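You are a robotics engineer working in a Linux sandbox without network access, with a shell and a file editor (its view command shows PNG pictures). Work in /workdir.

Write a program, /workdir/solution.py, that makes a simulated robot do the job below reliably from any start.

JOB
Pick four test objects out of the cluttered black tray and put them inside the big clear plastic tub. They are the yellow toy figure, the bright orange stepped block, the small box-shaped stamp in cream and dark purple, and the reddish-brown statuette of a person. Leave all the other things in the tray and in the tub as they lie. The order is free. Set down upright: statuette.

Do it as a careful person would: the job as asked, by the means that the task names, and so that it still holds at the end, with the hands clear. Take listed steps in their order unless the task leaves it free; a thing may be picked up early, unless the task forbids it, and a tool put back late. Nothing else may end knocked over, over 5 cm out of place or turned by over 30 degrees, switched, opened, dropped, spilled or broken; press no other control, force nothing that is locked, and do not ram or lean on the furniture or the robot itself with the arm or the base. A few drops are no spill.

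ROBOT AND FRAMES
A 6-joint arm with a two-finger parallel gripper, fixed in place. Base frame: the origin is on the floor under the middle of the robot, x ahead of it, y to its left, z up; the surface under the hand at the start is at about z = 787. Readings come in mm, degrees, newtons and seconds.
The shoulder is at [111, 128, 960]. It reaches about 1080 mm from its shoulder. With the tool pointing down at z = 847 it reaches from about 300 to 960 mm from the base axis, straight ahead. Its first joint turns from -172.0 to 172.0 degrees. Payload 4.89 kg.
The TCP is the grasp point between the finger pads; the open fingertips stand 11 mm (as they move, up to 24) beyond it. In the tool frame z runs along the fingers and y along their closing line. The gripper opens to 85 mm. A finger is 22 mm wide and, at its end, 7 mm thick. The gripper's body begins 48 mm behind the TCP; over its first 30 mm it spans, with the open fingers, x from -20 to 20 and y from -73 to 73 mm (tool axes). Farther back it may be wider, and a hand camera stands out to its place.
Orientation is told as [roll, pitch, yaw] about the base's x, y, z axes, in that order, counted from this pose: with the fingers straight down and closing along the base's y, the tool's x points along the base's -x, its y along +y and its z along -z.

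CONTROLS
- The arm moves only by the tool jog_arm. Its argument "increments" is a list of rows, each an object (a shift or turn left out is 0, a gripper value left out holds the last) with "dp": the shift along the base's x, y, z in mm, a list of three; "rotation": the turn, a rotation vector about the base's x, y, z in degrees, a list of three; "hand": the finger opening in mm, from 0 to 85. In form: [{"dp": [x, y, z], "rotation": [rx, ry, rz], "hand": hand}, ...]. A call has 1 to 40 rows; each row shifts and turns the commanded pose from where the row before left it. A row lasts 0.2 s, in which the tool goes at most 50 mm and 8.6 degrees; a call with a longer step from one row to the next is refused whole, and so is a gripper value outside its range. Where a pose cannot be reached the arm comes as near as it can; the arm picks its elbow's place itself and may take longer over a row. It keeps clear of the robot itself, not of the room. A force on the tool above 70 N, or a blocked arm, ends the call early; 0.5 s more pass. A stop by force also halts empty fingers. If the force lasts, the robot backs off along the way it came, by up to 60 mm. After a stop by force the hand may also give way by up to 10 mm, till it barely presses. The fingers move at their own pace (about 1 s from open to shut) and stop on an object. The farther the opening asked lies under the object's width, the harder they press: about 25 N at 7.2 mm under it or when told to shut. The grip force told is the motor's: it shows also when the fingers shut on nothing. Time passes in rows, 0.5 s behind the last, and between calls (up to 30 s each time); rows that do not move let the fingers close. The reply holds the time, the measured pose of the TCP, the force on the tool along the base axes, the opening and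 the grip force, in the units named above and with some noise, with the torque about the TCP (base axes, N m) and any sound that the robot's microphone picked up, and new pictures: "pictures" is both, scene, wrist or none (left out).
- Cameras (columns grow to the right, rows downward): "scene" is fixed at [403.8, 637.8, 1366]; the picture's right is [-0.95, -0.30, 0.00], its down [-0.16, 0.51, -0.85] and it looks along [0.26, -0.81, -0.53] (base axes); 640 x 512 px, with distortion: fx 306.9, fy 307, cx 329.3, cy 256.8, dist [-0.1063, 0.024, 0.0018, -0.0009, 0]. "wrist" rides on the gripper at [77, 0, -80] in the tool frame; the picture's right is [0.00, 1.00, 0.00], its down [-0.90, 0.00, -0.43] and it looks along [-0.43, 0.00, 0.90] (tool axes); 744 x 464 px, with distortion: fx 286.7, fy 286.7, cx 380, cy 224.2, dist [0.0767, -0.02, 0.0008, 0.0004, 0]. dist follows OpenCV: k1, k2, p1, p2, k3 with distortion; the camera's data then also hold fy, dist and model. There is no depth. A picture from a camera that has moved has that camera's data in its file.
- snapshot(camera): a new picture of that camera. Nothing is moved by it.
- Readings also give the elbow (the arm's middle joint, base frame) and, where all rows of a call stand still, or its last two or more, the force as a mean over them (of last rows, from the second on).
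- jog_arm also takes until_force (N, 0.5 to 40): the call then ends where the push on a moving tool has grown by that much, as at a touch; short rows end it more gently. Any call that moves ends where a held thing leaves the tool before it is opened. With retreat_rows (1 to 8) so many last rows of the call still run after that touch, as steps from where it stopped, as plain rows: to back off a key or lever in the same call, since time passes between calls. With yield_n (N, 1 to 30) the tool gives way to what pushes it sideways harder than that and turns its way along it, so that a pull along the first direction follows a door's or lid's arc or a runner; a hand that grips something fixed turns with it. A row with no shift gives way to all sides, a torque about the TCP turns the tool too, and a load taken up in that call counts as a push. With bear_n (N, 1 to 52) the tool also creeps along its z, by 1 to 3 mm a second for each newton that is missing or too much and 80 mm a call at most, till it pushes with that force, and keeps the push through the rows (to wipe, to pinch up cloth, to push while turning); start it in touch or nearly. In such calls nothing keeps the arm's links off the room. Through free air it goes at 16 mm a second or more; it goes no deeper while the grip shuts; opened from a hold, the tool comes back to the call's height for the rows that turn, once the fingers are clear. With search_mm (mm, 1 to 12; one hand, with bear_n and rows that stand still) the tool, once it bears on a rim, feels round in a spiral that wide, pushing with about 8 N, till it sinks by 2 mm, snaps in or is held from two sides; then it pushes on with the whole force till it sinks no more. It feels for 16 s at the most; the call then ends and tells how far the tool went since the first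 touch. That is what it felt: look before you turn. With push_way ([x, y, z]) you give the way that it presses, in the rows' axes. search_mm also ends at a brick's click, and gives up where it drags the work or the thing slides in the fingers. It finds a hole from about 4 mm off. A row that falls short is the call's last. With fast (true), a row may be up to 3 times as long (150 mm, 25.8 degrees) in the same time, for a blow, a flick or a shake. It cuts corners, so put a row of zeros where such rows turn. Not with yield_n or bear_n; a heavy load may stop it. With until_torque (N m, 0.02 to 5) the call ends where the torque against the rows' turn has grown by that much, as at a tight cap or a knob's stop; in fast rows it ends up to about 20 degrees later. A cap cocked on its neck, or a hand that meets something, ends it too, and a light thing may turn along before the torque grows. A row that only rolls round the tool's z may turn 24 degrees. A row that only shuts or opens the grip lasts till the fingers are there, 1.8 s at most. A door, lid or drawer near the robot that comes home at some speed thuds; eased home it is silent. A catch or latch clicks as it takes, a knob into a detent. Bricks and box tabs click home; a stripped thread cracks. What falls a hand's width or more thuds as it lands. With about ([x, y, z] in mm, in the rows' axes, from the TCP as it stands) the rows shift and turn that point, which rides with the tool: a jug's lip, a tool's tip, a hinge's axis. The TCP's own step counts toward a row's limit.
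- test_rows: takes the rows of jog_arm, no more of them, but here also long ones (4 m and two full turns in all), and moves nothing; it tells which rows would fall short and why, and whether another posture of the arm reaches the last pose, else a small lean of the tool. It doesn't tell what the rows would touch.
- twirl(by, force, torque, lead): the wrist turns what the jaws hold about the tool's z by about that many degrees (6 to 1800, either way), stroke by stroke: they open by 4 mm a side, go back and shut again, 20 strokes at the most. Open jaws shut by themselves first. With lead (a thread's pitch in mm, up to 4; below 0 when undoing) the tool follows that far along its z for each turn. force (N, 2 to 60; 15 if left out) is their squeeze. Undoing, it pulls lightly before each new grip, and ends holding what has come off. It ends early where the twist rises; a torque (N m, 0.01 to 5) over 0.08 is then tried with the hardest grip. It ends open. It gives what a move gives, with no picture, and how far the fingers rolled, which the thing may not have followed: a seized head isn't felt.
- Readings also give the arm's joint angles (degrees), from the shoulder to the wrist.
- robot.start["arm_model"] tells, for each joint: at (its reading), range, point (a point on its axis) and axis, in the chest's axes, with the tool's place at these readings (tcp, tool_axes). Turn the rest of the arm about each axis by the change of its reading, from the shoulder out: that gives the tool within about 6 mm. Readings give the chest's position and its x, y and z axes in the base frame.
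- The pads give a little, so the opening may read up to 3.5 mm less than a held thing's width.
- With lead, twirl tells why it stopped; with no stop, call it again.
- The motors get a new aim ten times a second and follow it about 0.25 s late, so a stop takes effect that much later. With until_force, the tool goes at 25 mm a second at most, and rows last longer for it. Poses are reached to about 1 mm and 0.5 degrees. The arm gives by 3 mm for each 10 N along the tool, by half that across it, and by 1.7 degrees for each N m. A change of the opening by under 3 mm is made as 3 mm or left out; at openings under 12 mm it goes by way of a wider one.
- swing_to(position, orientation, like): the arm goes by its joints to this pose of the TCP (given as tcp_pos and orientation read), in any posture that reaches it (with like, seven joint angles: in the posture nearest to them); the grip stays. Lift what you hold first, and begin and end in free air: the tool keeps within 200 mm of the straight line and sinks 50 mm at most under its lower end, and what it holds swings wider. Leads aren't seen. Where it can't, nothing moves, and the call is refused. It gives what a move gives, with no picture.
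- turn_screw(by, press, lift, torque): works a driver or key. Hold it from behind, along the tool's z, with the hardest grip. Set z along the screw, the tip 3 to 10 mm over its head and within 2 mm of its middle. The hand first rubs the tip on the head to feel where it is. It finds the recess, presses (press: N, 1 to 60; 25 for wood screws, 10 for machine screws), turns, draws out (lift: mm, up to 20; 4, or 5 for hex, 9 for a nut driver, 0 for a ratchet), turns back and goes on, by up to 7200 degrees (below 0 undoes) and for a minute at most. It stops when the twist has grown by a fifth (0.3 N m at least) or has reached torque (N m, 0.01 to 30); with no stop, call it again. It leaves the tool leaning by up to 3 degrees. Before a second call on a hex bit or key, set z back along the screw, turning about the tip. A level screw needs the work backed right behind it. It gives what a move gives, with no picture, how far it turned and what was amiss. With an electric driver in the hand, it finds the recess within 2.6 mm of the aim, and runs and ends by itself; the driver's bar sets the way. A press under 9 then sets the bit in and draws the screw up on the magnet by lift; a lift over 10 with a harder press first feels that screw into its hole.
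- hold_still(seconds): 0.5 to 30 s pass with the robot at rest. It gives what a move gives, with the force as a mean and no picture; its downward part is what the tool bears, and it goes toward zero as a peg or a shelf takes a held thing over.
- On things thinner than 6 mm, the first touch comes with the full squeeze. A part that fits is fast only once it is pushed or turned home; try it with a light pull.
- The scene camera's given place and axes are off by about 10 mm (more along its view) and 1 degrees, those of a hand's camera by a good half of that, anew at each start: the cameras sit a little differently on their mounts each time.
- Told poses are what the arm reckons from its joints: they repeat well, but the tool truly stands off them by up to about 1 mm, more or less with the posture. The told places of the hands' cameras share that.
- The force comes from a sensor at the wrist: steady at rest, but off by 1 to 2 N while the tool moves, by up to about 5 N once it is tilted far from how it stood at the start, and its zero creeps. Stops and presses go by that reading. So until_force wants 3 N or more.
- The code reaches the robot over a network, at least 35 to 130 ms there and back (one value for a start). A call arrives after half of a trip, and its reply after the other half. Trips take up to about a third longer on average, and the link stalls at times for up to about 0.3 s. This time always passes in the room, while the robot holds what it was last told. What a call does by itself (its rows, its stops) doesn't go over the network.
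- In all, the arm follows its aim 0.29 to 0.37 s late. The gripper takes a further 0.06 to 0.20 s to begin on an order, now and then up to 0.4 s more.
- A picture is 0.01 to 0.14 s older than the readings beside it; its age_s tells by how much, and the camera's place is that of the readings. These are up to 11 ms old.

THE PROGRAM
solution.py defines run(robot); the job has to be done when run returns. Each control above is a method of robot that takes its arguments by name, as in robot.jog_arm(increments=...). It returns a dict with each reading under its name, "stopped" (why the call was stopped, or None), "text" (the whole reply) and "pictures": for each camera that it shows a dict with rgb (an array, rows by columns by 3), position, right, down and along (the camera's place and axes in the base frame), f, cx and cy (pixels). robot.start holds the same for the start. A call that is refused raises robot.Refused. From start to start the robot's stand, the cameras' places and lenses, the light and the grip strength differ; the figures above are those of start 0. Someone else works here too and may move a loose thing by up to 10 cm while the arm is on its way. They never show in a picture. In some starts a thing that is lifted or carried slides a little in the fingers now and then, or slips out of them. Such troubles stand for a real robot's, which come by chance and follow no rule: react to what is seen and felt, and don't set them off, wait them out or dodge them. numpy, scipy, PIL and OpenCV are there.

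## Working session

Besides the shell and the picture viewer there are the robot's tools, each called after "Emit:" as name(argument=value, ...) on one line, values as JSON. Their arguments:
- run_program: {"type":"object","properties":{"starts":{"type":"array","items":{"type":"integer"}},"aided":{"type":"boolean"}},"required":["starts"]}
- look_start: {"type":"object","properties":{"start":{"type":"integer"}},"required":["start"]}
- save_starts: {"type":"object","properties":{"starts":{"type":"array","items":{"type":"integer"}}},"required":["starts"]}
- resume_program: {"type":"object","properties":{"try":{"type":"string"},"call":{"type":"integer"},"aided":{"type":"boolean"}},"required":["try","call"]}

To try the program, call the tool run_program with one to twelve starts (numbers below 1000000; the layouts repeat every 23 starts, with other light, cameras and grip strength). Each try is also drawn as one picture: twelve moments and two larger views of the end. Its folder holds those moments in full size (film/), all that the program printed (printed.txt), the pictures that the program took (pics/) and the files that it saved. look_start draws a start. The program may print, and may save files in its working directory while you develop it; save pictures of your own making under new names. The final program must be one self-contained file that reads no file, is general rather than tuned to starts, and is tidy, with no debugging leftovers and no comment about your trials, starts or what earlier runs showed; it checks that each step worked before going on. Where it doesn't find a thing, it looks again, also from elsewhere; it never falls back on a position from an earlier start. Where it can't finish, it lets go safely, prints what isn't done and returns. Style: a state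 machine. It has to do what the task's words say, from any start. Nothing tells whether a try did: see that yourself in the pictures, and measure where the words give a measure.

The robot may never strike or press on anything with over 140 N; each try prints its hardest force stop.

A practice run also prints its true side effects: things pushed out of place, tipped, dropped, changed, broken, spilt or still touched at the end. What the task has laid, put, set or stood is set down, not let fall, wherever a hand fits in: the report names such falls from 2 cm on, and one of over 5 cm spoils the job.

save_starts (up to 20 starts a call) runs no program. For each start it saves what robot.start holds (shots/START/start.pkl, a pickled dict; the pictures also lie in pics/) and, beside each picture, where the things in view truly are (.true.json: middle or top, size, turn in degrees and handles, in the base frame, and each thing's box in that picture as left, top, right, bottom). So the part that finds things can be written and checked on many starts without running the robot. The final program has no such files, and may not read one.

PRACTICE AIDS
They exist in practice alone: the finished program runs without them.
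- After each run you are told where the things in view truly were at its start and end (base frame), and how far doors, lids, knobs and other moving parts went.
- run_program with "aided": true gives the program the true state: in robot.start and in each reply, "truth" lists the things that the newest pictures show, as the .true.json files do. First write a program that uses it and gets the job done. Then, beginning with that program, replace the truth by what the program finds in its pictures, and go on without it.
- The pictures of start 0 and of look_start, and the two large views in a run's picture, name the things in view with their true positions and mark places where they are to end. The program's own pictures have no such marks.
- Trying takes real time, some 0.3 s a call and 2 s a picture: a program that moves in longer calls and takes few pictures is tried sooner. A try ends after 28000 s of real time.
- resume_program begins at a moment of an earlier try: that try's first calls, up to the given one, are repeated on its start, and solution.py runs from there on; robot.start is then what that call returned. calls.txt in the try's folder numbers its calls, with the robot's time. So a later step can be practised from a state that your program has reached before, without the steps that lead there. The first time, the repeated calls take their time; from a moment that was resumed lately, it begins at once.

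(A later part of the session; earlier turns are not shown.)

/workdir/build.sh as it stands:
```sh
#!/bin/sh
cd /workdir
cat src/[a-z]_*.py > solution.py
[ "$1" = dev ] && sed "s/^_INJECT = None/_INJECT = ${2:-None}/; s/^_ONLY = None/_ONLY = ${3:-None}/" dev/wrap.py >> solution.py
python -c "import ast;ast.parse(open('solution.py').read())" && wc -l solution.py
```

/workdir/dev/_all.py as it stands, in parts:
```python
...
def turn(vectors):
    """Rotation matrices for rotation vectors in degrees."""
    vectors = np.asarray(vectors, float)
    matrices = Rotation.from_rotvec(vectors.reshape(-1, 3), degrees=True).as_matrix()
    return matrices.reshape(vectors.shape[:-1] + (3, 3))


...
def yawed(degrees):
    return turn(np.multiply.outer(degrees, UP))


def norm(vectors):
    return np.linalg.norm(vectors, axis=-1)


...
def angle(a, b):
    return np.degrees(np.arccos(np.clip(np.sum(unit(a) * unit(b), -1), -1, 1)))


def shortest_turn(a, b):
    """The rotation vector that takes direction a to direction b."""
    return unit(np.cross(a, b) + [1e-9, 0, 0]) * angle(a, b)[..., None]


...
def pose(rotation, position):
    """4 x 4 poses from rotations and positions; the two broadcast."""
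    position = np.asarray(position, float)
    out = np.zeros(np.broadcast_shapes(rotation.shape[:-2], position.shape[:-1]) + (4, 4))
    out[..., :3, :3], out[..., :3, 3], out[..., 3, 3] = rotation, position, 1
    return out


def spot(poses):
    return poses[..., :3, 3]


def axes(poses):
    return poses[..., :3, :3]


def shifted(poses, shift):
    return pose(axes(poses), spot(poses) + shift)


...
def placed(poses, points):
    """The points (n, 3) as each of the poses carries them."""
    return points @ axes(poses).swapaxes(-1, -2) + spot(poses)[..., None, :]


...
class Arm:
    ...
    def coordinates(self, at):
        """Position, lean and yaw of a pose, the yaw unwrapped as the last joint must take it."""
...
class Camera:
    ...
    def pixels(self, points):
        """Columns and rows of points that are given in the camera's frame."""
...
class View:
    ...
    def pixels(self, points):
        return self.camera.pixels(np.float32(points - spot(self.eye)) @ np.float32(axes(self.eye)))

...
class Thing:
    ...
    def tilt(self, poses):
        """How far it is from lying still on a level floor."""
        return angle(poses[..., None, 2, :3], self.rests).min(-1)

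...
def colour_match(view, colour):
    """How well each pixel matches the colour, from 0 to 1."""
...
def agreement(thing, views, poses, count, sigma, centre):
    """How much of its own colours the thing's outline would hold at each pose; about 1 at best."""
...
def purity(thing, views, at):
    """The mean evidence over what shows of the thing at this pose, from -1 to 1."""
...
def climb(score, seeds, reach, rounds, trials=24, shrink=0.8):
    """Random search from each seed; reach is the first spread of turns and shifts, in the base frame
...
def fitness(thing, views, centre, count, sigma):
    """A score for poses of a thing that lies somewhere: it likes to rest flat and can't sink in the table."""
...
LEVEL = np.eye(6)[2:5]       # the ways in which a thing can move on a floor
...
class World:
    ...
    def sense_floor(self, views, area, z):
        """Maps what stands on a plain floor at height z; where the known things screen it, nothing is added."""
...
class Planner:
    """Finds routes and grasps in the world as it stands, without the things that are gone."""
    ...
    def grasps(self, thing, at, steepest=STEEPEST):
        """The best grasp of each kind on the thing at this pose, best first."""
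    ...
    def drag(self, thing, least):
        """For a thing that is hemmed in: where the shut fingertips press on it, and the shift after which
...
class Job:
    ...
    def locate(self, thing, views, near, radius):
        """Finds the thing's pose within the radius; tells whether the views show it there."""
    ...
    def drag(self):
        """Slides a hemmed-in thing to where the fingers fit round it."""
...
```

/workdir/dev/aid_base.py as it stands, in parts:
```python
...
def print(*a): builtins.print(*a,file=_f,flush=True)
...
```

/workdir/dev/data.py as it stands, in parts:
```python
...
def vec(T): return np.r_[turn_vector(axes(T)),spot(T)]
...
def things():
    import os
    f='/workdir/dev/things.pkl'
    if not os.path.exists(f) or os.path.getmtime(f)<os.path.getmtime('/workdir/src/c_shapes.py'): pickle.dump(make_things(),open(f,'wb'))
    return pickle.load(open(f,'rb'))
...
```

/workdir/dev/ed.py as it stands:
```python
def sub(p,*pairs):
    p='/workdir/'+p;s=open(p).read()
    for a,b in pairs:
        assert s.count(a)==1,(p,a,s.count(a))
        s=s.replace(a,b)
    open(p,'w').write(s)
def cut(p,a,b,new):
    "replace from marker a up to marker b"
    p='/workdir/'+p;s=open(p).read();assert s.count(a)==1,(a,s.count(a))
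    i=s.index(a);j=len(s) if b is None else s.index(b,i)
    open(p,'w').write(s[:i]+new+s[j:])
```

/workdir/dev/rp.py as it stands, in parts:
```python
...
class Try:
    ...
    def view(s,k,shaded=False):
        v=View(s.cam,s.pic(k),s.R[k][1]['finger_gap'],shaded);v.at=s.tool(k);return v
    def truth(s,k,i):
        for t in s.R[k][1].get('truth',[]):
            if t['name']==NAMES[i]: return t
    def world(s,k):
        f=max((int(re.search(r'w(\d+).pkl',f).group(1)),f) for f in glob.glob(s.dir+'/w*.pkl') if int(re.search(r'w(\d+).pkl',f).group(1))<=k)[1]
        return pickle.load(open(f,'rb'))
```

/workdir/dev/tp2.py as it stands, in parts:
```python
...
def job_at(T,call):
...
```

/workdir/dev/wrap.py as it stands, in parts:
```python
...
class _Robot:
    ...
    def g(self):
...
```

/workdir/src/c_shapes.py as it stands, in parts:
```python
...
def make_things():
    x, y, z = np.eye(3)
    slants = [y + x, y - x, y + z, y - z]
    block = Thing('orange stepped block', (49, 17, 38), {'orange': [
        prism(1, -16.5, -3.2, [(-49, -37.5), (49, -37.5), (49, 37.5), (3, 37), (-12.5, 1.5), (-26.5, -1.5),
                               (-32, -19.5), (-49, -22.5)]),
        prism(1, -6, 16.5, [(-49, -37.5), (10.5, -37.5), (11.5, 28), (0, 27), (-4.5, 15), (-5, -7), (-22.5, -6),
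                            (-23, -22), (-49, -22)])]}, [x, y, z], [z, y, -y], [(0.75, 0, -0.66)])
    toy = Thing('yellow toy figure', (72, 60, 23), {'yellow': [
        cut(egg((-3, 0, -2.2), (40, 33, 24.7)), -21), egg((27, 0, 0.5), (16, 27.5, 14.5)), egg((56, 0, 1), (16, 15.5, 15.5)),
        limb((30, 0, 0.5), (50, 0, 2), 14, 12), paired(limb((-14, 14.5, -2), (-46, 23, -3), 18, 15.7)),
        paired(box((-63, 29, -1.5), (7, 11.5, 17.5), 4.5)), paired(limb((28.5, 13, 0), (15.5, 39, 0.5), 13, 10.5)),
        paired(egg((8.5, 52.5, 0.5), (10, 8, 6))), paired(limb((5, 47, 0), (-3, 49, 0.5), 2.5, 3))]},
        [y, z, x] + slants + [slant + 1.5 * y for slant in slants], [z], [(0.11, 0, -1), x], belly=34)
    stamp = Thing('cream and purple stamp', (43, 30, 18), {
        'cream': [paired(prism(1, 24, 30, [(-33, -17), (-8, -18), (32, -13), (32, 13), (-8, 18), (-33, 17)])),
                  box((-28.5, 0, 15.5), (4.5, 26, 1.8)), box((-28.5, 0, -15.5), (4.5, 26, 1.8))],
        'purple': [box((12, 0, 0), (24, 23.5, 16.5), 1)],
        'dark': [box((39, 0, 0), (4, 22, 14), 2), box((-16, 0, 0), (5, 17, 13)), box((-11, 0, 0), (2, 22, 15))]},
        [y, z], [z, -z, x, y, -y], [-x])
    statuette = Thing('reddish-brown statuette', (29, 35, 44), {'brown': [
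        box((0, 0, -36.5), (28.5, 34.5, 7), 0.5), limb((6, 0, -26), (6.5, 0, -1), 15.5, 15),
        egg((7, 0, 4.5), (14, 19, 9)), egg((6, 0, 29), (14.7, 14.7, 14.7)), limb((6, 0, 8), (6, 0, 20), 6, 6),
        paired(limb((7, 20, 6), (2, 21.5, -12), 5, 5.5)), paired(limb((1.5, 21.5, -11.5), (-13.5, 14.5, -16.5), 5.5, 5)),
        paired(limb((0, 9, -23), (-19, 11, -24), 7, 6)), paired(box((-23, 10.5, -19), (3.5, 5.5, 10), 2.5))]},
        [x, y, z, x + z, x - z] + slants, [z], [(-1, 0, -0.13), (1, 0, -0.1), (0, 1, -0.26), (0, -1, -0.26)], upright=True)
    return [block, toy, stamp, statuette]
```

```bash
cd /workdir/dev && cat > t.py <<'EOF'
from rp import *
T=Try('018_start45');t=things()[0];print(T.truth(33,0))
rows=[]
for ks,call in (((30,31,32,33),40),((41,42,43,44),44)):
    W=[T.view(k) for k in ks];P0=T.world(call)['poses'][0]
    flat=pose(yawed(np.arange(-40,41,10))@axes(P0)@turn(shortest_turn(t.rests[2],P0[2,:3])),[659,-188,807])
    sc=fitness(t,W,spot(P0),2400,1);F=climb(sc,flat,[[4],[3],[3]]*LEVEL,12)[0][0];F2=climb(sc,F[None],[1,1,1,1,1,1],12)[0][0]
    for P in (P0,F,F2): print(vec(P),round(t.tilt(P)),sc(P[None]).round(3),[round(agreement(t,[w],P[None],2400,1,spot(P0))[0],2) for w in W],round(purity(t,W,P),2))
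    ims=[]
    for w in W:
        im=w.rgb.copy();m=colour_match(w,'orange');im[m>0.5]=im[m>0.5]//2+(100,0,100)
        for P,c in ((P0,(255,255,0)),(F,(0,255,0))):
            M=np.zeros(im.shape[:2],np.uint8)
            for u,v in zip(*w.pixels(placed(P,t.skin))): cv2.circle(M,(round(u),round(v)),1,1,-1)
            im[cv2.morphologyEx(M,cv2.MORPH_GRADIENT,np.ones((2,2)))>0]=c
        u,v=[int(a[0]) for a in w.pixels(spot(P0)[None])];im=np.pad(im,((100,100),(100,100),(0,0)))[v:v+200,u:u+200];ims.append(cv2.resize(im,None,fx=2,fy=2))
    rows.append(np.hstack(ims))
cv2.imwrite('t.png',np.vstack(rows)[...,::-1])
EOF
python t.py
```

```text
{'name': 'printed step block', 'centre': [659.0, -188.0, 810.0], 'size': [33.0, 98.0, 75.0], 'yaw': -83.0, 'tilt': 90, 'foot_top_z': [773.0, 847.0]}
[ -53.93   84.37  -33.22  659.24 -188.93  818.1 ] 36 [0.61] [np.float64(1.14), np.float64(0.83), np.float64(-0.58), np.float64(1.12)] 0.51
[ -71.57   65.6   -65.6   659.99 -188.52  807.  ] 0 [0.52] [np.float64(1.1), np.float64(0.66), np.float64(-0.7), np.float64(1.02)] 0.4
[ -68.4    70.11  -59.07  659.49 -187.1   807.12] 7 [0.55] [np.float64(1.12), np.float64(0.71), np.float64(-0.68), np.float64(1.08)] 0.43
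[ -53.93   84.37  -33.22  659.24 -188.93  818.1 ] 36 [0.67] [np.float64(1.11), np.float64(0.67), np.float64(-0.18), np.float64(1.17)] 0.58
[ -73.81   61.69  -61.69  657.52 -186.94  807.  ] 0 [0.6] [np.float64(1.13), np.float64(0.66), np.float64(-0.39), np.float64(0.99)] 0.44
[ -69.17   67.27  -55.52  657.46 -186.18  806.1 ] 8 [0.65] [np.float64(1.15), np.float64(0.74), np.float64(-0.35), np.float64(1.08)] 0.49
```

View /workdir/dev/t.png

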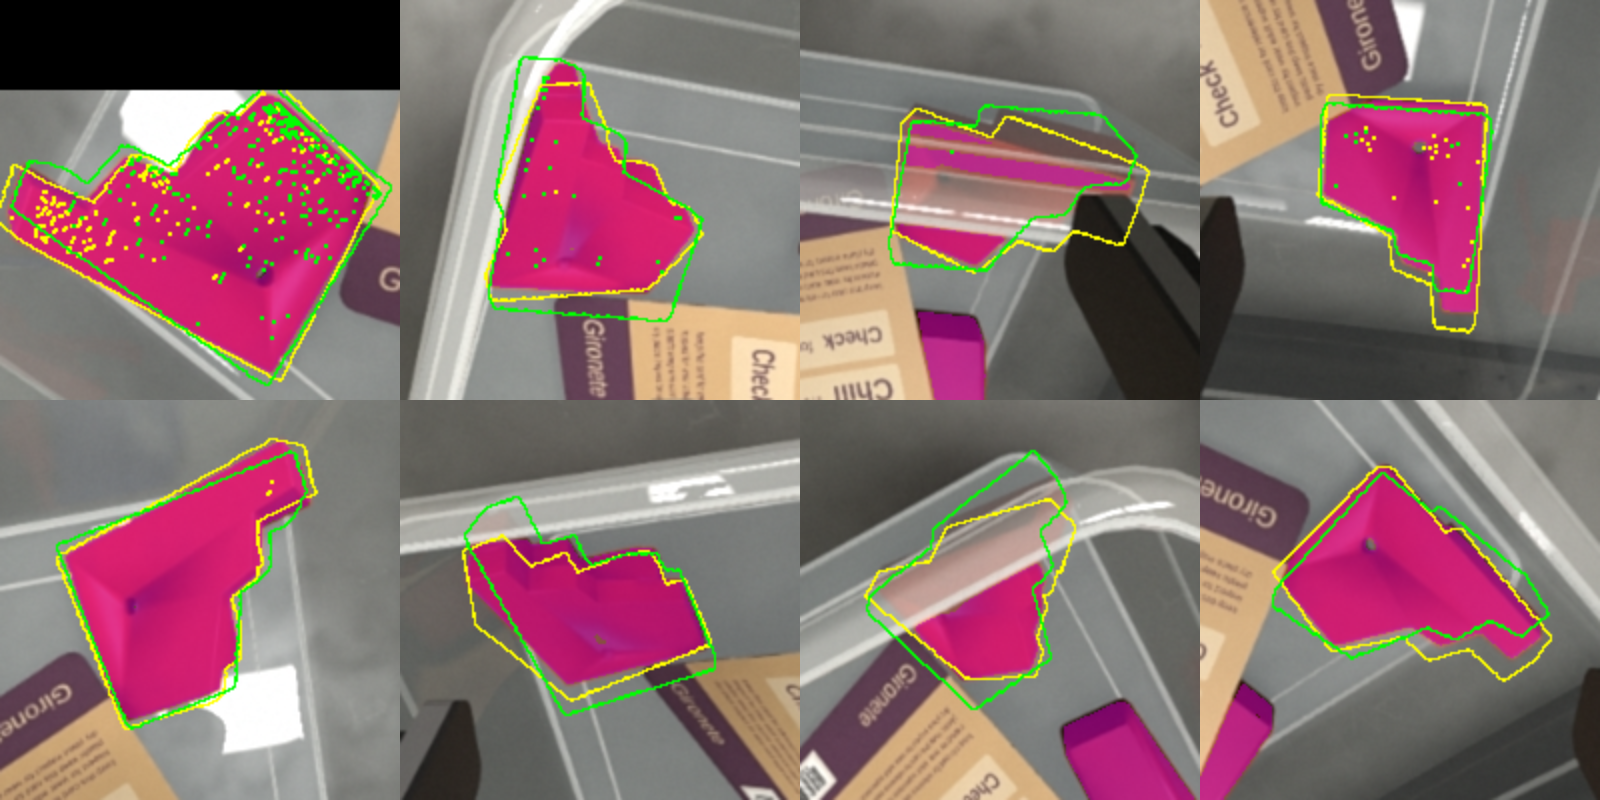

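```bash
cd /workdir/dev && cat > t.py <<'EOF'
from rp import *
import collections
th=things();print([t.middle.round(1) for t in th])
for k,key in enumerate(['ped block','oy figure','ple stamp','statuette']):
    C=collections.Counter()
    for f in sorted(glob.glob('/workdir/runs/01[1-8]_*/log.txt')):
        st=''
        for l in open(f):
            if l[0]!=' ': st=l.split()[0] if l.split() else ''
            m=re.match(r' +located True '+key+r' \[(.*?)\] true \(\[(.*?)\], (\S+), (\S+)\)',l)
            if m:
                v=np.array(m.group(1).split(),float);c=np.array(m.group(2).split(','),float)
                if norm(v[:3]-c)>15: continue
                up=turn(v[3:])[2];a=angle(up,th[k].rests)
                C[(int(a.argmin()) if a.min()<3 else tuple(np.round(up,1).tolist()),st[:4] if a.min()<3 and k==0 else '')]+=1
    print(key,dict(C))
EOF
python t.py
```

```text
[array([ 4.2, -4. , -8.8]), array([-7.2,  0. , -1.2]), array([ 7.7, -0.1,  0.2]), array([  1.4,  -0. , -18.5])]
ped block {(0, 'insp'): 45, (0, 'veri'): 20, (0, 'revi'): 18, (1, 'insp'): 12, (1, 'revi'): 7, (1, 'veri'): 6, ((-0.1, -0.2, 1.0), ''): 1, ((0.5, 0.8, -0.4), ''): 1, ((0.5, 0.7, -0.5), ''): 1, ((-1.0, -0.1, -0.0), ''): 1, ((-1.0, 0.0, -0.0), ''): 7, ((-1.0, -0.0, -0.1), ''): 1, ((0.5, -0.7, -0.5), ''): 2, (3, 'insp'): 1, (2, 'veri'): 2, (2, 'revi'): 2, ((-0.6, -0.8, -0.1), ''): 1, ((-0.5, -0.9, -0.0), ''): 1, (2, 'insp'): 3, ((-0.7, 0.7, -0.0), ''): 1}
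oy figure {(0, ''): 162, ((0.2, -0.0, 1.0), ''): 5, ((0.0, 0.0, -1.0), ''): 4, (1, ''): 9, (2, ''): 8, ((-0.6, -0.2, 0.8), ''): 1, ((-0.5, -0.2, 0.8), ''): 1, ((0.5, 0.0, 0.9), ''): 2, ((-0.3, -0.1, 0.9), ''): 1}
ple stamp {(0, ''): 203, ((-0.5, -0.1, -0.8), ''): 1, ((0.0, -0.1, 1.0), ''): 1, (3, ''): 6, (5, ''): 2}
statuette {(0, ''): 106, ((-0.8, -0.5, 0.1), ''): 1, ((-0.9, -0.4, 0.1), ''): 2, ((-1.0, -0.1, -0.2), ''): 1, (1, ''): 13, ((-1.0, -0.0, -0.3), ''): 1, ((-0.9, -0.0, -0.3), ''): 5, (3, ''): 12, ((0.2, 0.0, 1.0), ''): 1, ((-0.0, 0.9, -0.5), ''): 2, (4, ''): 8}
```

```bash
cd /workdir/dev && python - <<'EOF'
from ed import *
sub('src/c_shapes.py',('''(-23, -22), (-49, -22)])]}, [x, y, z], [z, y, -y], [(0.75, 0, -0.66)])
''','''(-23, -22), (-49, -22)])]},
        [x, y, z], [z, y, -y], [(0.75, 0, -0.66), (-0.46, -0.89, 0), -x])
'''))
EOF
cat > t.py <<'EOF'
from tp2 import *
T=Try('018_start45')
J=job_at(T,17);W=J.world;th=J.thing=W.things[0];J.queue=W.things;J.decoys={}
for ks in ((30,31,32,33),(41,42,43,44)):
    th.pose=None;print(J.locate(th,[T.view(k) for k in ks],np.array([640,-200,820]),120))
    W.sense_floor([T.view(k) for k in range(34,41)],W.tub.depth>3,790)
    P=Planner(J.arm,W,[th]);G=P.grasps(th,th.pose);print(vec(th.pose),th.tilt(th.pose),[round(g.merit) for g in G[:3]]);t0=time.time();d=P.drag(th,-np.inf)
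    print(d and (J.arm.coordinates(d[0]),d[1],[g.merit for g in P.grasps(th,shifted(th.pose,d[1]))[:2]]),time.time()-t0)
EOF
python t.py; cd ..; ./build.sh dev "(1,1,1,1,'late')" "[0,2]"
```

```text
True
[ -53.42   76.01  -43.    659.72 -186.56  809.57] 0.0 []
(array([ 632.35, -162.07,  871.5 ,   18.  ,    0.  , -180.  ]), array([18.79,  6.84,  0.  ]), [np.float64(-52.70007943245703), np.float64(-52.70007943245703)]) 3.043673038482666
True
[ -53.53   75.9   -42.85  659.18 -187.06  809.57] 8.537736462515939e-07 []
(array([ 641.46, -164.99,  873.14,   24.75,   24.75,  -30.  ]), array([15.32, 12.86,  0.  ]), [np.float64(-95.00057664683918), np.float64(-96.52114443064364)]) 3.5156984329223633
1918 solution.py
```

Emit:
run_program(starts=[50,51,52,53,54,55,56], aided=true)

```text
start 50: the program ran to its end; ended at 437 s after 114 calls; force stops 0; side effects: none; picture: runs/019_start50/film.png
truly, at the start (base frame, mm): toy figure middle [718.0, 85.0, 824.0], turned -93.0 degrees; printed step block middle [697.0, 5.0, 840.0], turned -94.0 degrees; self-inking stamp middle [691.0, -46.0, 821.0], turned 89.0 degrees; printed statuette middle [883.0, 244.0, 846.0], turned -90.0 degrees; dish brush middle [831.0, 152.0, 841.0], turned -71.0 degrees; magnet pack middle [803.0, 154.0, 809.0], turned -70.0 degrees; round tape measure middle [768.0, 41.0, 815.0], turned -90.0 degrees; stamp grip middle [706.0, -47.0, 820.0], slid to -0.0 (shut 0.0, open 11.0)
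truly, at the end (base frame, mm): toy figure middle [718.0, 85.0, 824.0], turned -93.0 degrees; printed step block middle [702.0, -487.0, 807.0], turned 13.0 degrees; self-inking stamp middle [662.0, -412.0, 808.0], turned 89.0 degrees; printed statuette middle [883.0, 244.0, 846.0], turned -90.0 degrees; round tape measure middle [768.0, 41.0, 815.0], turned -90.0 degrees; wall hook pack middle [820.0, -1.0, 821.0], turned -119.0 degrees; pipe connector middle [817.0, -70.0, 828.0], turned -90.0 degrees; dish brush middle [831.0, 152.0, 841.0], turned -71.0 degrees; magnet pack middle [803.0, 154.0, 809.0], turned -70.0 degrees; picking tray middle [850.0, 91.0, 831.0], turned -90.0 degrees
truly, parts that move: stamp grip slides from 0 (shut) to 11 (open) mm: -0 at the start, -0 to -0 on the way, -0 at the end
Not done: the yellow toy figure does not lie properly in the tub.
Not done: the reddish-brown statuette does not lie properly in the tub.
surv insp DROP reco insp insp set_ veri insp DROP reco insp set_ veri revi fini

start 51: the program ran to its end; ended at 411 s after 111 calls; force stops 0; side effects: none; picture: runs/019_start51/film.png
truly, at the start (base frame, mm): toy figure middle [718.0, 135.0, 824.0], turned -93.0 degrees; printed step block middle [697.0, 55.0, 840.0], turned -94.0 degrees; self-inking stamp middle [691.0, 4.0, 821.0], turned 89.0 degrees; printed statuette middle [883.0, 294.0, 846.0], turned -90.0 degrees
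truly, at the end (base frame, mm): toy figure middle [718.0, 135.0, 824.0], turned -93.0 degrees; printed step block middle [763.0, -452.0, 807.0], turned 133.0 degrees; self-inking stamp middle [672.0, -388.0, 808.0], turned -110.0 degrees; printed statuette middle [883.0, 294.0, 846.0], turned -90.0 degrees; round tape measure middle [768.0, 91.0, 815.0], turned -90.0 degrees; pipe connector middle [817.0, -20.0, 828.0], turned -90.0 degrees; wall hook pack middle [822.0, 48.0, 821.0], turned -117.0 degrees; picking tray middle [850.0, 141.0, 831.0], turned -90.0 degrees; dish brush middle [831.0, 202.0, 841.0], turned -71.0 degrees; magnet pack middle [803.0, 204.0, 809.0], turned -70.0 degrees
truly, parts that move: stamp grip slides from 0 (shut) to 11 (open) mm: -0 at the start, -0 to -0 on the way, -0 at the end
Not done: the yellow toy figure does not lie properly in the tub.
Not done: the reddish-brown statuette does not lie properly in the tub.
surv insp DROP reco insp set_ veri insp DROP reco insp set_ veri revi fini

start 52: the program ran to its end; ended at 509 s after 130 calls; force stops 0; side effects: none; picture: runs/019_start52/film.png
truly, at the start (base frame, mm): toy figure middle [768.0, 135.0, 824.0], turned -93.0 degrees; printed step block middle [747.0, 55.0, 840.0], turned -94.0 degrees; self-inking stamp middle [741.0, 4.0, 821.0], turned 89.0 degrees; printed statuette middle [933.0, 294.0, 846.0], turned -90.0 degrees
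truly, at the end (base frame, mm): toy figure middle [768.0, 135.0, 824.0], turned -93.0 degrees; printed step block middle [733.0, -413.0, 807.0], turned -145.0 degrees; self-inking stamp middle [801.0, -436.0, 808.0], turned -170.0 degrees; printed statuette middle [933.0, 294.0, 846.0], turned -90.0 degrees; round tape measure middle [818.0, 91.0, 815.0], turned -90.0 degrees; pipe connector middle [867.0, -20.0, 828.0], turned -90.0 degrees; wall hook pack middle [870.0, 49.0, 821.0], turned -119.0 degrees
truly, parts that move: stamp grip slides from 0 (shut) to 11 (open) mm: -0 at the start, -0 to -0 on the way, -0 at the end
Not done: the yellow toy figure does not lie properly in the tub.
Not done: the reddish-brown statuette does not lie properly in the tub.
surv insp DROP reco insp DROP reco insp set_ veri insp DROP reco insp set_ veri revi fini

start 53: the program ran to its end; ended at 458 s after 122 calls; force stops 0; side effects: none; picture: runs/019_start53/film.png
truly, at the start (base frame, mm): toy figure middle [718.0, 86.0, 824.0], turned -93.0 degrees; printed step block middle [697.0, 5.0, 840.0], turned -94.0 degrees; self-inking stamp middle [691.0, -46.0, 821.0], turned 89.0 degrees; printed statuette middle [883.0, 244.0, 846.0], turned -90.0 degrees
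truly, at the end (base frame, mm): toy figure middle [718.0, 86.0, 824.0], turned -93.0 degrees; printed step block middle [662.0, -444.0, 807.0], turned -81.0 degrees; self-inking stamp middle [715.0, -486.0, 808.0], turned -151.0 degrees; printed statuette middle [883.0, 244.0, 846.0], turned -90.0 degrees; round tape measure middle [768.0, 41.0, 815.0], turned -90.0 degrees; wall hook pack middle [821.0, -1.0, 821.0], turned -119.0 degrees; pipe connector middle [817.0, -70.0, 828.0], turned -90.0 degrees; dish brush middle [831.0, 152.0, 841.0], turned -71.0 degrees; magnet pack middle [803.0, 154.0, 809.0], turned -70.0 degrees; picking tray middle [850.0, 91.0, 831.0], turned -90.0 degrees
truly, parts that move: stamp grip slides from 0 (shut) to 11 (open) mm: -0 at the start, -0 to -0 on the way, -0 at the end
Not done: the yellow toy figure does not lie properly in the tub.
Not done: the reddish-brown statuette does not lie properly in the tub.
surv insp reco insp DROP reco insp set_ veri insp DROP reco insp set_ veri revi fini

start 54: the program ran to its end; ended at 462 s after 123 calls; force stops 0; side effects: none; picture: runs/019_start54/film.png
truly, at the start (base frame, mm): toy figure middle [718.0, 135.0, 824.0], turned -93.0 degrees; printed step block middle [697.0, 55.0, 840.0], turned -94.0 degrees; self-inking stamp middle [691.0, 4.0, 821.0], turned 89.0 degrees; printed statuette middle [883.0, 294.0, 846.0], turned -90.0 degrees; stamp grip middle [706.0, 3.0, 820.0], slid to -0.0 (shut 0.0, open 11.0)
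truly, at the end (base frame, mm): toy figure middle [718.0, 135.0, 824.0], turned -93.0 degrees; printed step block middle [726.0, -430.0, 828.0], turned -48.0 degrees; self-inking stamp middle [677.0, -369.0, 810.0], turned -26.0 degrees; printed statuette middle [883.0, 294.0, 846.0], turned -90.0 degrees; round tape measure middle [768.0, 91.0, 815.0], turned -90.0 degrees; pipe connector middle [817.0, -20.0, 828.0], turned -90.0 degrees; wall hook pack middle [820.0, 49.0, 821.0], turned -119.0 degrees; picking tray middle [850.0, 141.0, 831.0], turned -90.0 degrees; dish brush middle [831.0, 202.0, 841.0], turned -71.0 degrees; magnet pack middle [803.0, 204.0, 809.0], turned -70.0 degrees
truly, parts that move: stamp grip slides from 0 (shut) to 11 (open) mm: -0 at the start, -0 to -0 on the way, -0 at the end
Not done: the yellow toy figure does not lie properly in the tub.
Not done: the reddish-brown statuette does not lie properly in the tub.
surv insp DROP reco insp set_ veri insp reco insp DROP reco insp set_ veri revi fini

start 55: the program ran to its end; ended at 410 s after 110 calls; force stops 0; side effects: none; picture: runs/019_start55/film.png
truly, at the start (base frame, mm): toy figure middle [768.0, 136.0, 824.0], turned -93.0 degrees; printed step block middle [747.0, 55.0, 840.0], turned -94.0 degrees; self-inking stamp middle [741.0, 4.0, 821.0], turned 89.0 degrees; printed statuette middle [933.0, 294.0, 846.0], turned -90.0 degrees; stamp grip middle [756.0, 4.0, 820.0], slid to -0.0 (shut 0.0, open 11.0)
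truly, at the end (base frame, mm): toy figure middle [768.0, 136.0, 824.0], turned -93.0 degrees; printed step block middle [789.0, -444.0, 807.0], turned 116.0 degrees; self-inking stamp middle [718.0, -363.0, 809.0], turned -115.0 degrees; printed statuette middle [933.0, 294.0, 846.0], turned -90.0 degrees; round tape measure middle [818.0, 91.0, 815.0], turned -90.0 degrees; pipe connector middle [867.0, -20.0, 828.0], turned -90.0 degrees; wall hook pack middle [870.0, 49.0, 821.0], turned -119.0 degrees
truly, parts that move: stamp grip slides from 0 (shut) to 11 (open) mm: -0 at the start, -0 to -0 on the way, -0 at the end
Not done: the yellow toy figure does not lie properly in the tub.
Not done: the reddish-brown statuette does not lie properly in the tub.
surv insp DROP reco insp set_ veri insp DROP reco insp set_ veri revi fini

start 56: the program ran to its end; ended at 507 s after 127 calls; force stops 0; side effects: none; picture: runs/019_start56/film.png
truly, at the start (base frame, mm): toy figure middle [718.0, 86.0, 824.0], turned -93.0 degrees; printed step block middle [697.0, 5.0, 840.0], turned -94.0 degrees; self-inking stamp middle [691.0, -46.0, 821.0], turned 89.0 degrees; printed statuette middle [883.0, 244.0, 846.0], turned -90.0 degrees
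truly, at the end (base frame, mm): toy figure middle [718.0, 86.0, 824.0], turned -93.0 degrees; printed step block middle [656.0, -391.0, 810.0], turned -87.0 degrees; self-inking stamp middle [696.0, -473.0, 820.0], turned -23.0 degrees; printed statuette middle [883.0, 244.0, 846.0], turned -90.0 degrees; round tape measure middle [768.0, 41.0, 815.0], turned -90.0 degrees; wall hook pack middle [820.0, -1.0, 821.0], turned -119.0 degrees; pipe connector middle [817.0, -70.0, 828.0], turned -90.0 degrees; dish brush middle [831.0, 152.0, 841.0], turned -71.0 degrees; magnet pack middle [803.0, 154.0, 809.0], turned -70.0 degrees; picking tray middle [850.0, 91.0, 831.0], turned -90.0 degrees
truly, parts that move: stamp grip slides from 0 (shut) to 11 (open) mm: -0 at the start, -0 to 0.1 on the way, -0 at the end
Not done: the yellow toy figure does not lie properly in the tub.
Not done: the reddish-brown statuette does not lie properly in the tub.
surv insp DROP reco insp insp set_ veri insp DROP reco insp insp drag insp set_ veri revi fini
```

```bash
cd /workdir && ./build.sh dev "(0,0.7,0,1,'late')"
```

```text
1918 solution.py
```

Emit:
run_program(starts=[57,58,59,60,61,62,63], aided=true)

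```text
start 57: the program ran to its end; ended at 932 s after 230 calls; force stops 0; side effects: none; picture: runs/020_start57/film.png
truly, at the start (base frame, mm): toy figure middle [718.0, 135.0, 824.0], turned -93.0 degrees; printed step block middle [697.0, 55.0, 840.0], turned -94.0 degrees; self-inking stamp middle [691.0, 4.0, 821.0], turned 89.0 degrees; printed statuette middle [883.0, 294.0, 846.0], turned -90.0 degrees
truly, at the end (base frame, mm): toy figure middle [890.0, -445.0, 811.0], turned -140.0 degrees; printed step block middle [670.0, -413.0, 807.0], turned 70.0 degrees; self-inking stamp middle [772.0, -439.0, 808.0], turned 1.0 degrees; printed statuette middle [661.0, -188.0, 834.0], turned -155.0 degrees; round tape measure middle [768.0, 91.0, 815.0], turned -90.0 degrees; pipe connector middle [817.0, -20.0, 828.0], turned -90.0 degrees; wall hook pack middle [820.0, 49.0, 821.0], turned -119.0 degrees; picking tray middle [850.0, 141.0, 831.0], turned -90.0 degrees; dish brush middle [831.0, 202.0, 841.0], turned -71.0 degrees; magnet pack middle [803.0, 204.0, 809.0], turned -70.0 degrees
truly, parts that move: stamp grip slides from 0 (shut) to 11 (open) mm: -0 at the start, -0 to -0 on the way, -0 at the end
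surv insp reco insp set_ veri insp DROP reco insp set_ veri insp set_ veri insp DROP reco insp drag insp set_ insp set_ insp set_ veri revi fini

start 58: the program ran to its end; ended at 765 s after 183 calls; force stops 0; side effects: none; picture: runs/020_start58/film.png
truly, at the start (base frame, mm): toy figure middle [718.0, 86.0, 824.0], turned -93.0 degrees; printed step block middle [697.0, 5.0, 840.0], turned -94.0 degrees; self-inking stamp middle [691.0, -46.0, 821.0], turned 89.0 degrees; printed statuette middle [883.0, 244.0, 846.0], turned -90.0 degrees
truly, at the end (base frame, mm): toy figure middle [806.0, -484.0, 811.0], turned -88.0 degrees; printed step block middle [659.0, -405.0, 828.0], turned 67.0 degrees; self-inking stamp middle [687.0, -491.0, 808.0], turned 178.0 degrees; printed statuette middle [664.0, -235.0, 834.0], turned 7.0 degrees; round tape measure middle [768.0, 41.0, 815.0], turned -90.0 degrees; wall hook pack middle [820.0, -1.0, 821.0], turned -119.0 degrees; pipe connector middle [817.0, -70.0, 828.0], turned -90.0 degrees; dish brush middle [831.0, 152.0, 841.0], turned -71.0 degrees; magnet pack middle [803.0, 154.0, 809.0], turned -70.0 degrees; picking tray middle [850.0, 91.0, 831.0], turned -90.0 degrees
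truly, parts that move: stamp grip slides from 0 (shut) to 11 (open) mm: -0 at the start, -0 to -0 on the way, -0 at the end
surv insp set_ veri insp DROP reco insp set_ veri insp set_ veri insp DROP reco insp insp set_ insp set_ veri revi fini

start 59: the program ran to its end; ended at 854 s after 207 calls; force stops 0; side effects: none; picture: runs/020_start59/film.png
truly, at the start (base frame, mm): toy figure middle [718.0, 136.0, 824.0], turned -93.0 degrees; printed step block middle [697.0, 55.0, 840.0], turned -94.0 degrees; self-inking stamp middle [691.0, 4.0, 821.0], turned 89.0 degrees; printed statuette middle [883.0, 294.0, 846.0], turned -90.0 degrees
truly, at the end (base frame, mm): toy figure middle [906.0, -439.0, 811.0], turned -121.0 degrees; printed step block middle [683.0, -428.0, 828.0], turned 171.0 degrees; self-inking stamp middle [755.0, -435.0, 808.0], turned 29.0 degrees; printed statuette middle [659.0, -188.0, 834.0], turned -157.0 degrees; round tape measure middle [768.0, 91.0, 815.0], turned -90.0 degrees; pipe connector middle [817.0, -20.0, 828.0], turned -90.0 degrees; wall hook pack middle [820.0, 49.0, 821.0], turned -119.0 degrees; picking tray middle [850.0, 141.0, 831.0], turned -90.0 degrees; dish brush middle [831.0, 202.0, 841.0], turned -71.0 degrees; magnet pack middle [803.0, 204.0, 809.0], turned -70.0 degrees
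truly, parts that move: stamp grip slides from 0 (shut) to 11 (open) mm: -0 at the start, -0 to -0 on the way, -0 at the end
surv insp set_ veri insp reco insp insp DROP reco insp set_ veri insp set_ veri insp DROP reco insp insp set_ insp set_ veri revi fini

start 60: the program ran to its end; ended at 637 s after 157 calls; force stops 0; side effects: none; picture: runs/020_start60/film.png
truly, at the start (base frame, mm): toy figure middle [718.0, 136.0, 824.0], turned -93.0 degrees; printed step block middle [697.0, 55.0, 840.0], turned -94.0 degrees; self-inking stamp middle [691.0, 4.0, 821.0], turned 89.0 degrees; printed statuette middle [883.0, 294.0, 846.0], turned -90.0 degrees
truly, at the end (base frame, mm): toy figure middle [684.0, -425.0, 813.0], turned 63.0 degrees; printed step block middle [660.0, -355.0, 828.0], turned 68.0 degrees; self-inking stamp middle [810.0, -440.0, 808.0], turned 0.0 degrees; printed statuette middle [651.0, -188.0, 834.0], turned -91.0 degrees; round tape measure middle [768.0, 91.0, 815.0], turned -90.0 degrees; pipe connector middle [817.0, -20.0, 828.0], turned -90.0 degrees; wall hook pack middle [820.0, 49.0, 821.0], turned -119.0 degrees; picking tray middle [849.0, 141.0, 831.0], turned -90.0 degrees; dish brush middle [831.0, 202.0, 841.0], turned -71.0 degrees; magnet pack middle [803.0, 204.0, 809.0], turned -70.0 degrees
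truly, parts that move: stamp grip slides from 0 (shut) to 11 (open) mm: -0 at the start, -0 to -0 on the way, -0 at the end
surv insp set_ veri insp set_ veri insp set_ veri insp DROP reco insp insp sear insp insp insp set_ veri revi fini

start 61: the program ran to its end; ended at 584 s after 141 calls; force stops 0; side effects: none; picture: runs/020_start61/film.png
truly, at the start (base frame, mm): toy figure middle [718.0, 135.0, 824.0], turned -93.0 degrees; printed step block middle [697.0, 55.0, 840.0], turned -94.0 degrees; self-inking stamp middle [691.0, 4.0, 821.0], turned 89.0 degrees; printed statuette middle [883.0, 294.0, 846.0], turned -90.0 degrees
truly, at the end (base frame, mm): toy figure middle [690.0, -432.0, 812.0], turned 131.0 degrees; printed step block middle [804.0, -432.0, 828.0], turned -159.0 degrees; self-inking stamp middle [661.0, -333.0, 810.0], turned -115.0 degrees; printed statuette middle [655.0, -182.0, 834.0], turned -175.0 degrees; round tape measure middle [768.0, 91.0, 815.0], turned -90.0 degrees; pipe connector middle [817.0, -20.0, 828.0], turned -90.0 degrees; wall hook pack middle [820.0, 49.0, 821.0], turned -119.0 degrees; picking tray middle [850.0, 141.0, 831.0], turned -90.0 degrees; dish brush middle [831.0, 202.0, 841.0], turned -71.0 degrees; magnet pack middle [803.0, 204.0, 809.0], turned -70.0 degrees
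truly, parts that move: stamp grip slides from 0 (shut) to 11 (open) mm: -0 at the start, -0 to -0 on the way, -0 at the end
surv insp set_ veri insp set_ veri insp insp set_ veri insp DROP reco insp set_ veri revi fini

start 62: the program ran to its end; ended at 1231 s after 276 calls; force stops 0; side effects: none; picture: runs/020_start62/film.png
truly, at the start (base frame, mm): toy figure middle [718.0, 135.0, 824.0], turned -93.0 degrees; printed step block middle [697.0, 55.0, 840.0], turned -94.0 degrees; self-inking stamp middle [691.0, 4.0, 821.0], turned 89.0 degrees; printed statuette middle [883.0, 294.0, 846.0], turned -90.0 degrees; stamp grip middle [706.0, 3.0, 820.0], slid to -0.0 (shut 0.0, open 11.0)
truly, at the end (base frame, mm): toy figure middle [907.0, -443.0, 811.0], turned -138.0 degrees; printed step block middle [801.0, -434.0, 828.0], turned -159.0 degrees; self-inking stamp middle [701.0, -426.0, 808.0], turned 29.0 degrees; printed statuette middle [655.0, -363.0, 834.0], turned -109.0 degrees; round tape measure middle [768.0, 91.0, 815.0], turned -90.0 degrees; pipe connector middle [817.0, -20.0, 828.0], turned -90.0 degrees; wall hook pack middle [820.0, 49.0, 821.0], turned -119.0 degrees; picking tray middle [850.0, 141.0, 831.0], turned -90.0 degrees; dish brush middle [831.0, 202.0, 841.0], turned -71.0 degrees; magnet pack middle [803.0, 204.0, 809.0], turned -70.0 degrees
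truly, parts that move: stamp grip slides from 0 (shut) to 11 (open) mm: -0 at the start, -0 to -0 on the way, -0 at the end
surv insp set_ veri insp DROP reco insp insp set_ insp set_ insp insp insp set_ veri insp set_ veri insp DROP reco insp insp insp set_ insp set_ insp set_ veri revi fini

start 63: the program ran to its end; ended at 1216 s after 296 calls; force stops 0; side effects: none; picture: runs/020_start63/film.png
truly, at the start (base frame, mm): toy figure middle [718.0, 136.0, 824.0], turned -93.0 degrees; printed step block middle [697.0, 55.0, 840.0], turned -94.0 degrees; self-inking stamp middle [691.0, 4.0, 821.0], turned 89.0 degrees; printed statuette middle [883.0, 294.0, 846.0], turned -90.0 degrees
truly, at the end (base frame, mm): toy figure middle [674.0, -428.0, 811.0], turned 124.0 degrees; printed step block middle [786.0, -431.0, 807.0], turned 30.0 degrees; self-inking stamp middle [660.0, -337.0, 808.0], turned -87.0 degrees; printed statuette middle [654.0, -192.0, 834.0], turned 163.0 degrees; round tape measure middle [768.0, 91.0, 815.0], turned -90.0 degrees; pipe connector middle [817.0, -20.0, 828.0], turned -90.0 degrees; wall hook pack middle [820.0, 49.0, 821.0], turned -119.0 degrees; picking tray middle [850.0, 141.0, 831.0], turned -90.0 degrees; dish brush middle [831.0, 202.0, 841.0], turned -71.0 degrees; magnet pack middle [803.0, 204.0, 809.0], turned -70.0 degrees
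truly, parts that move: stamp grip slides from 0 (shut) to 11 (open) mm: -0 at the start, -0 to -0 on the way, -0 at the end
surv insp reco insp insp DROP reco insp set_ veri insp DROP reco insp set_ veri insp set_ veri insp DROP reco insp reco insp set_ insp reco insp insp reco insp DROP reco insp set_ veri revi fini
```

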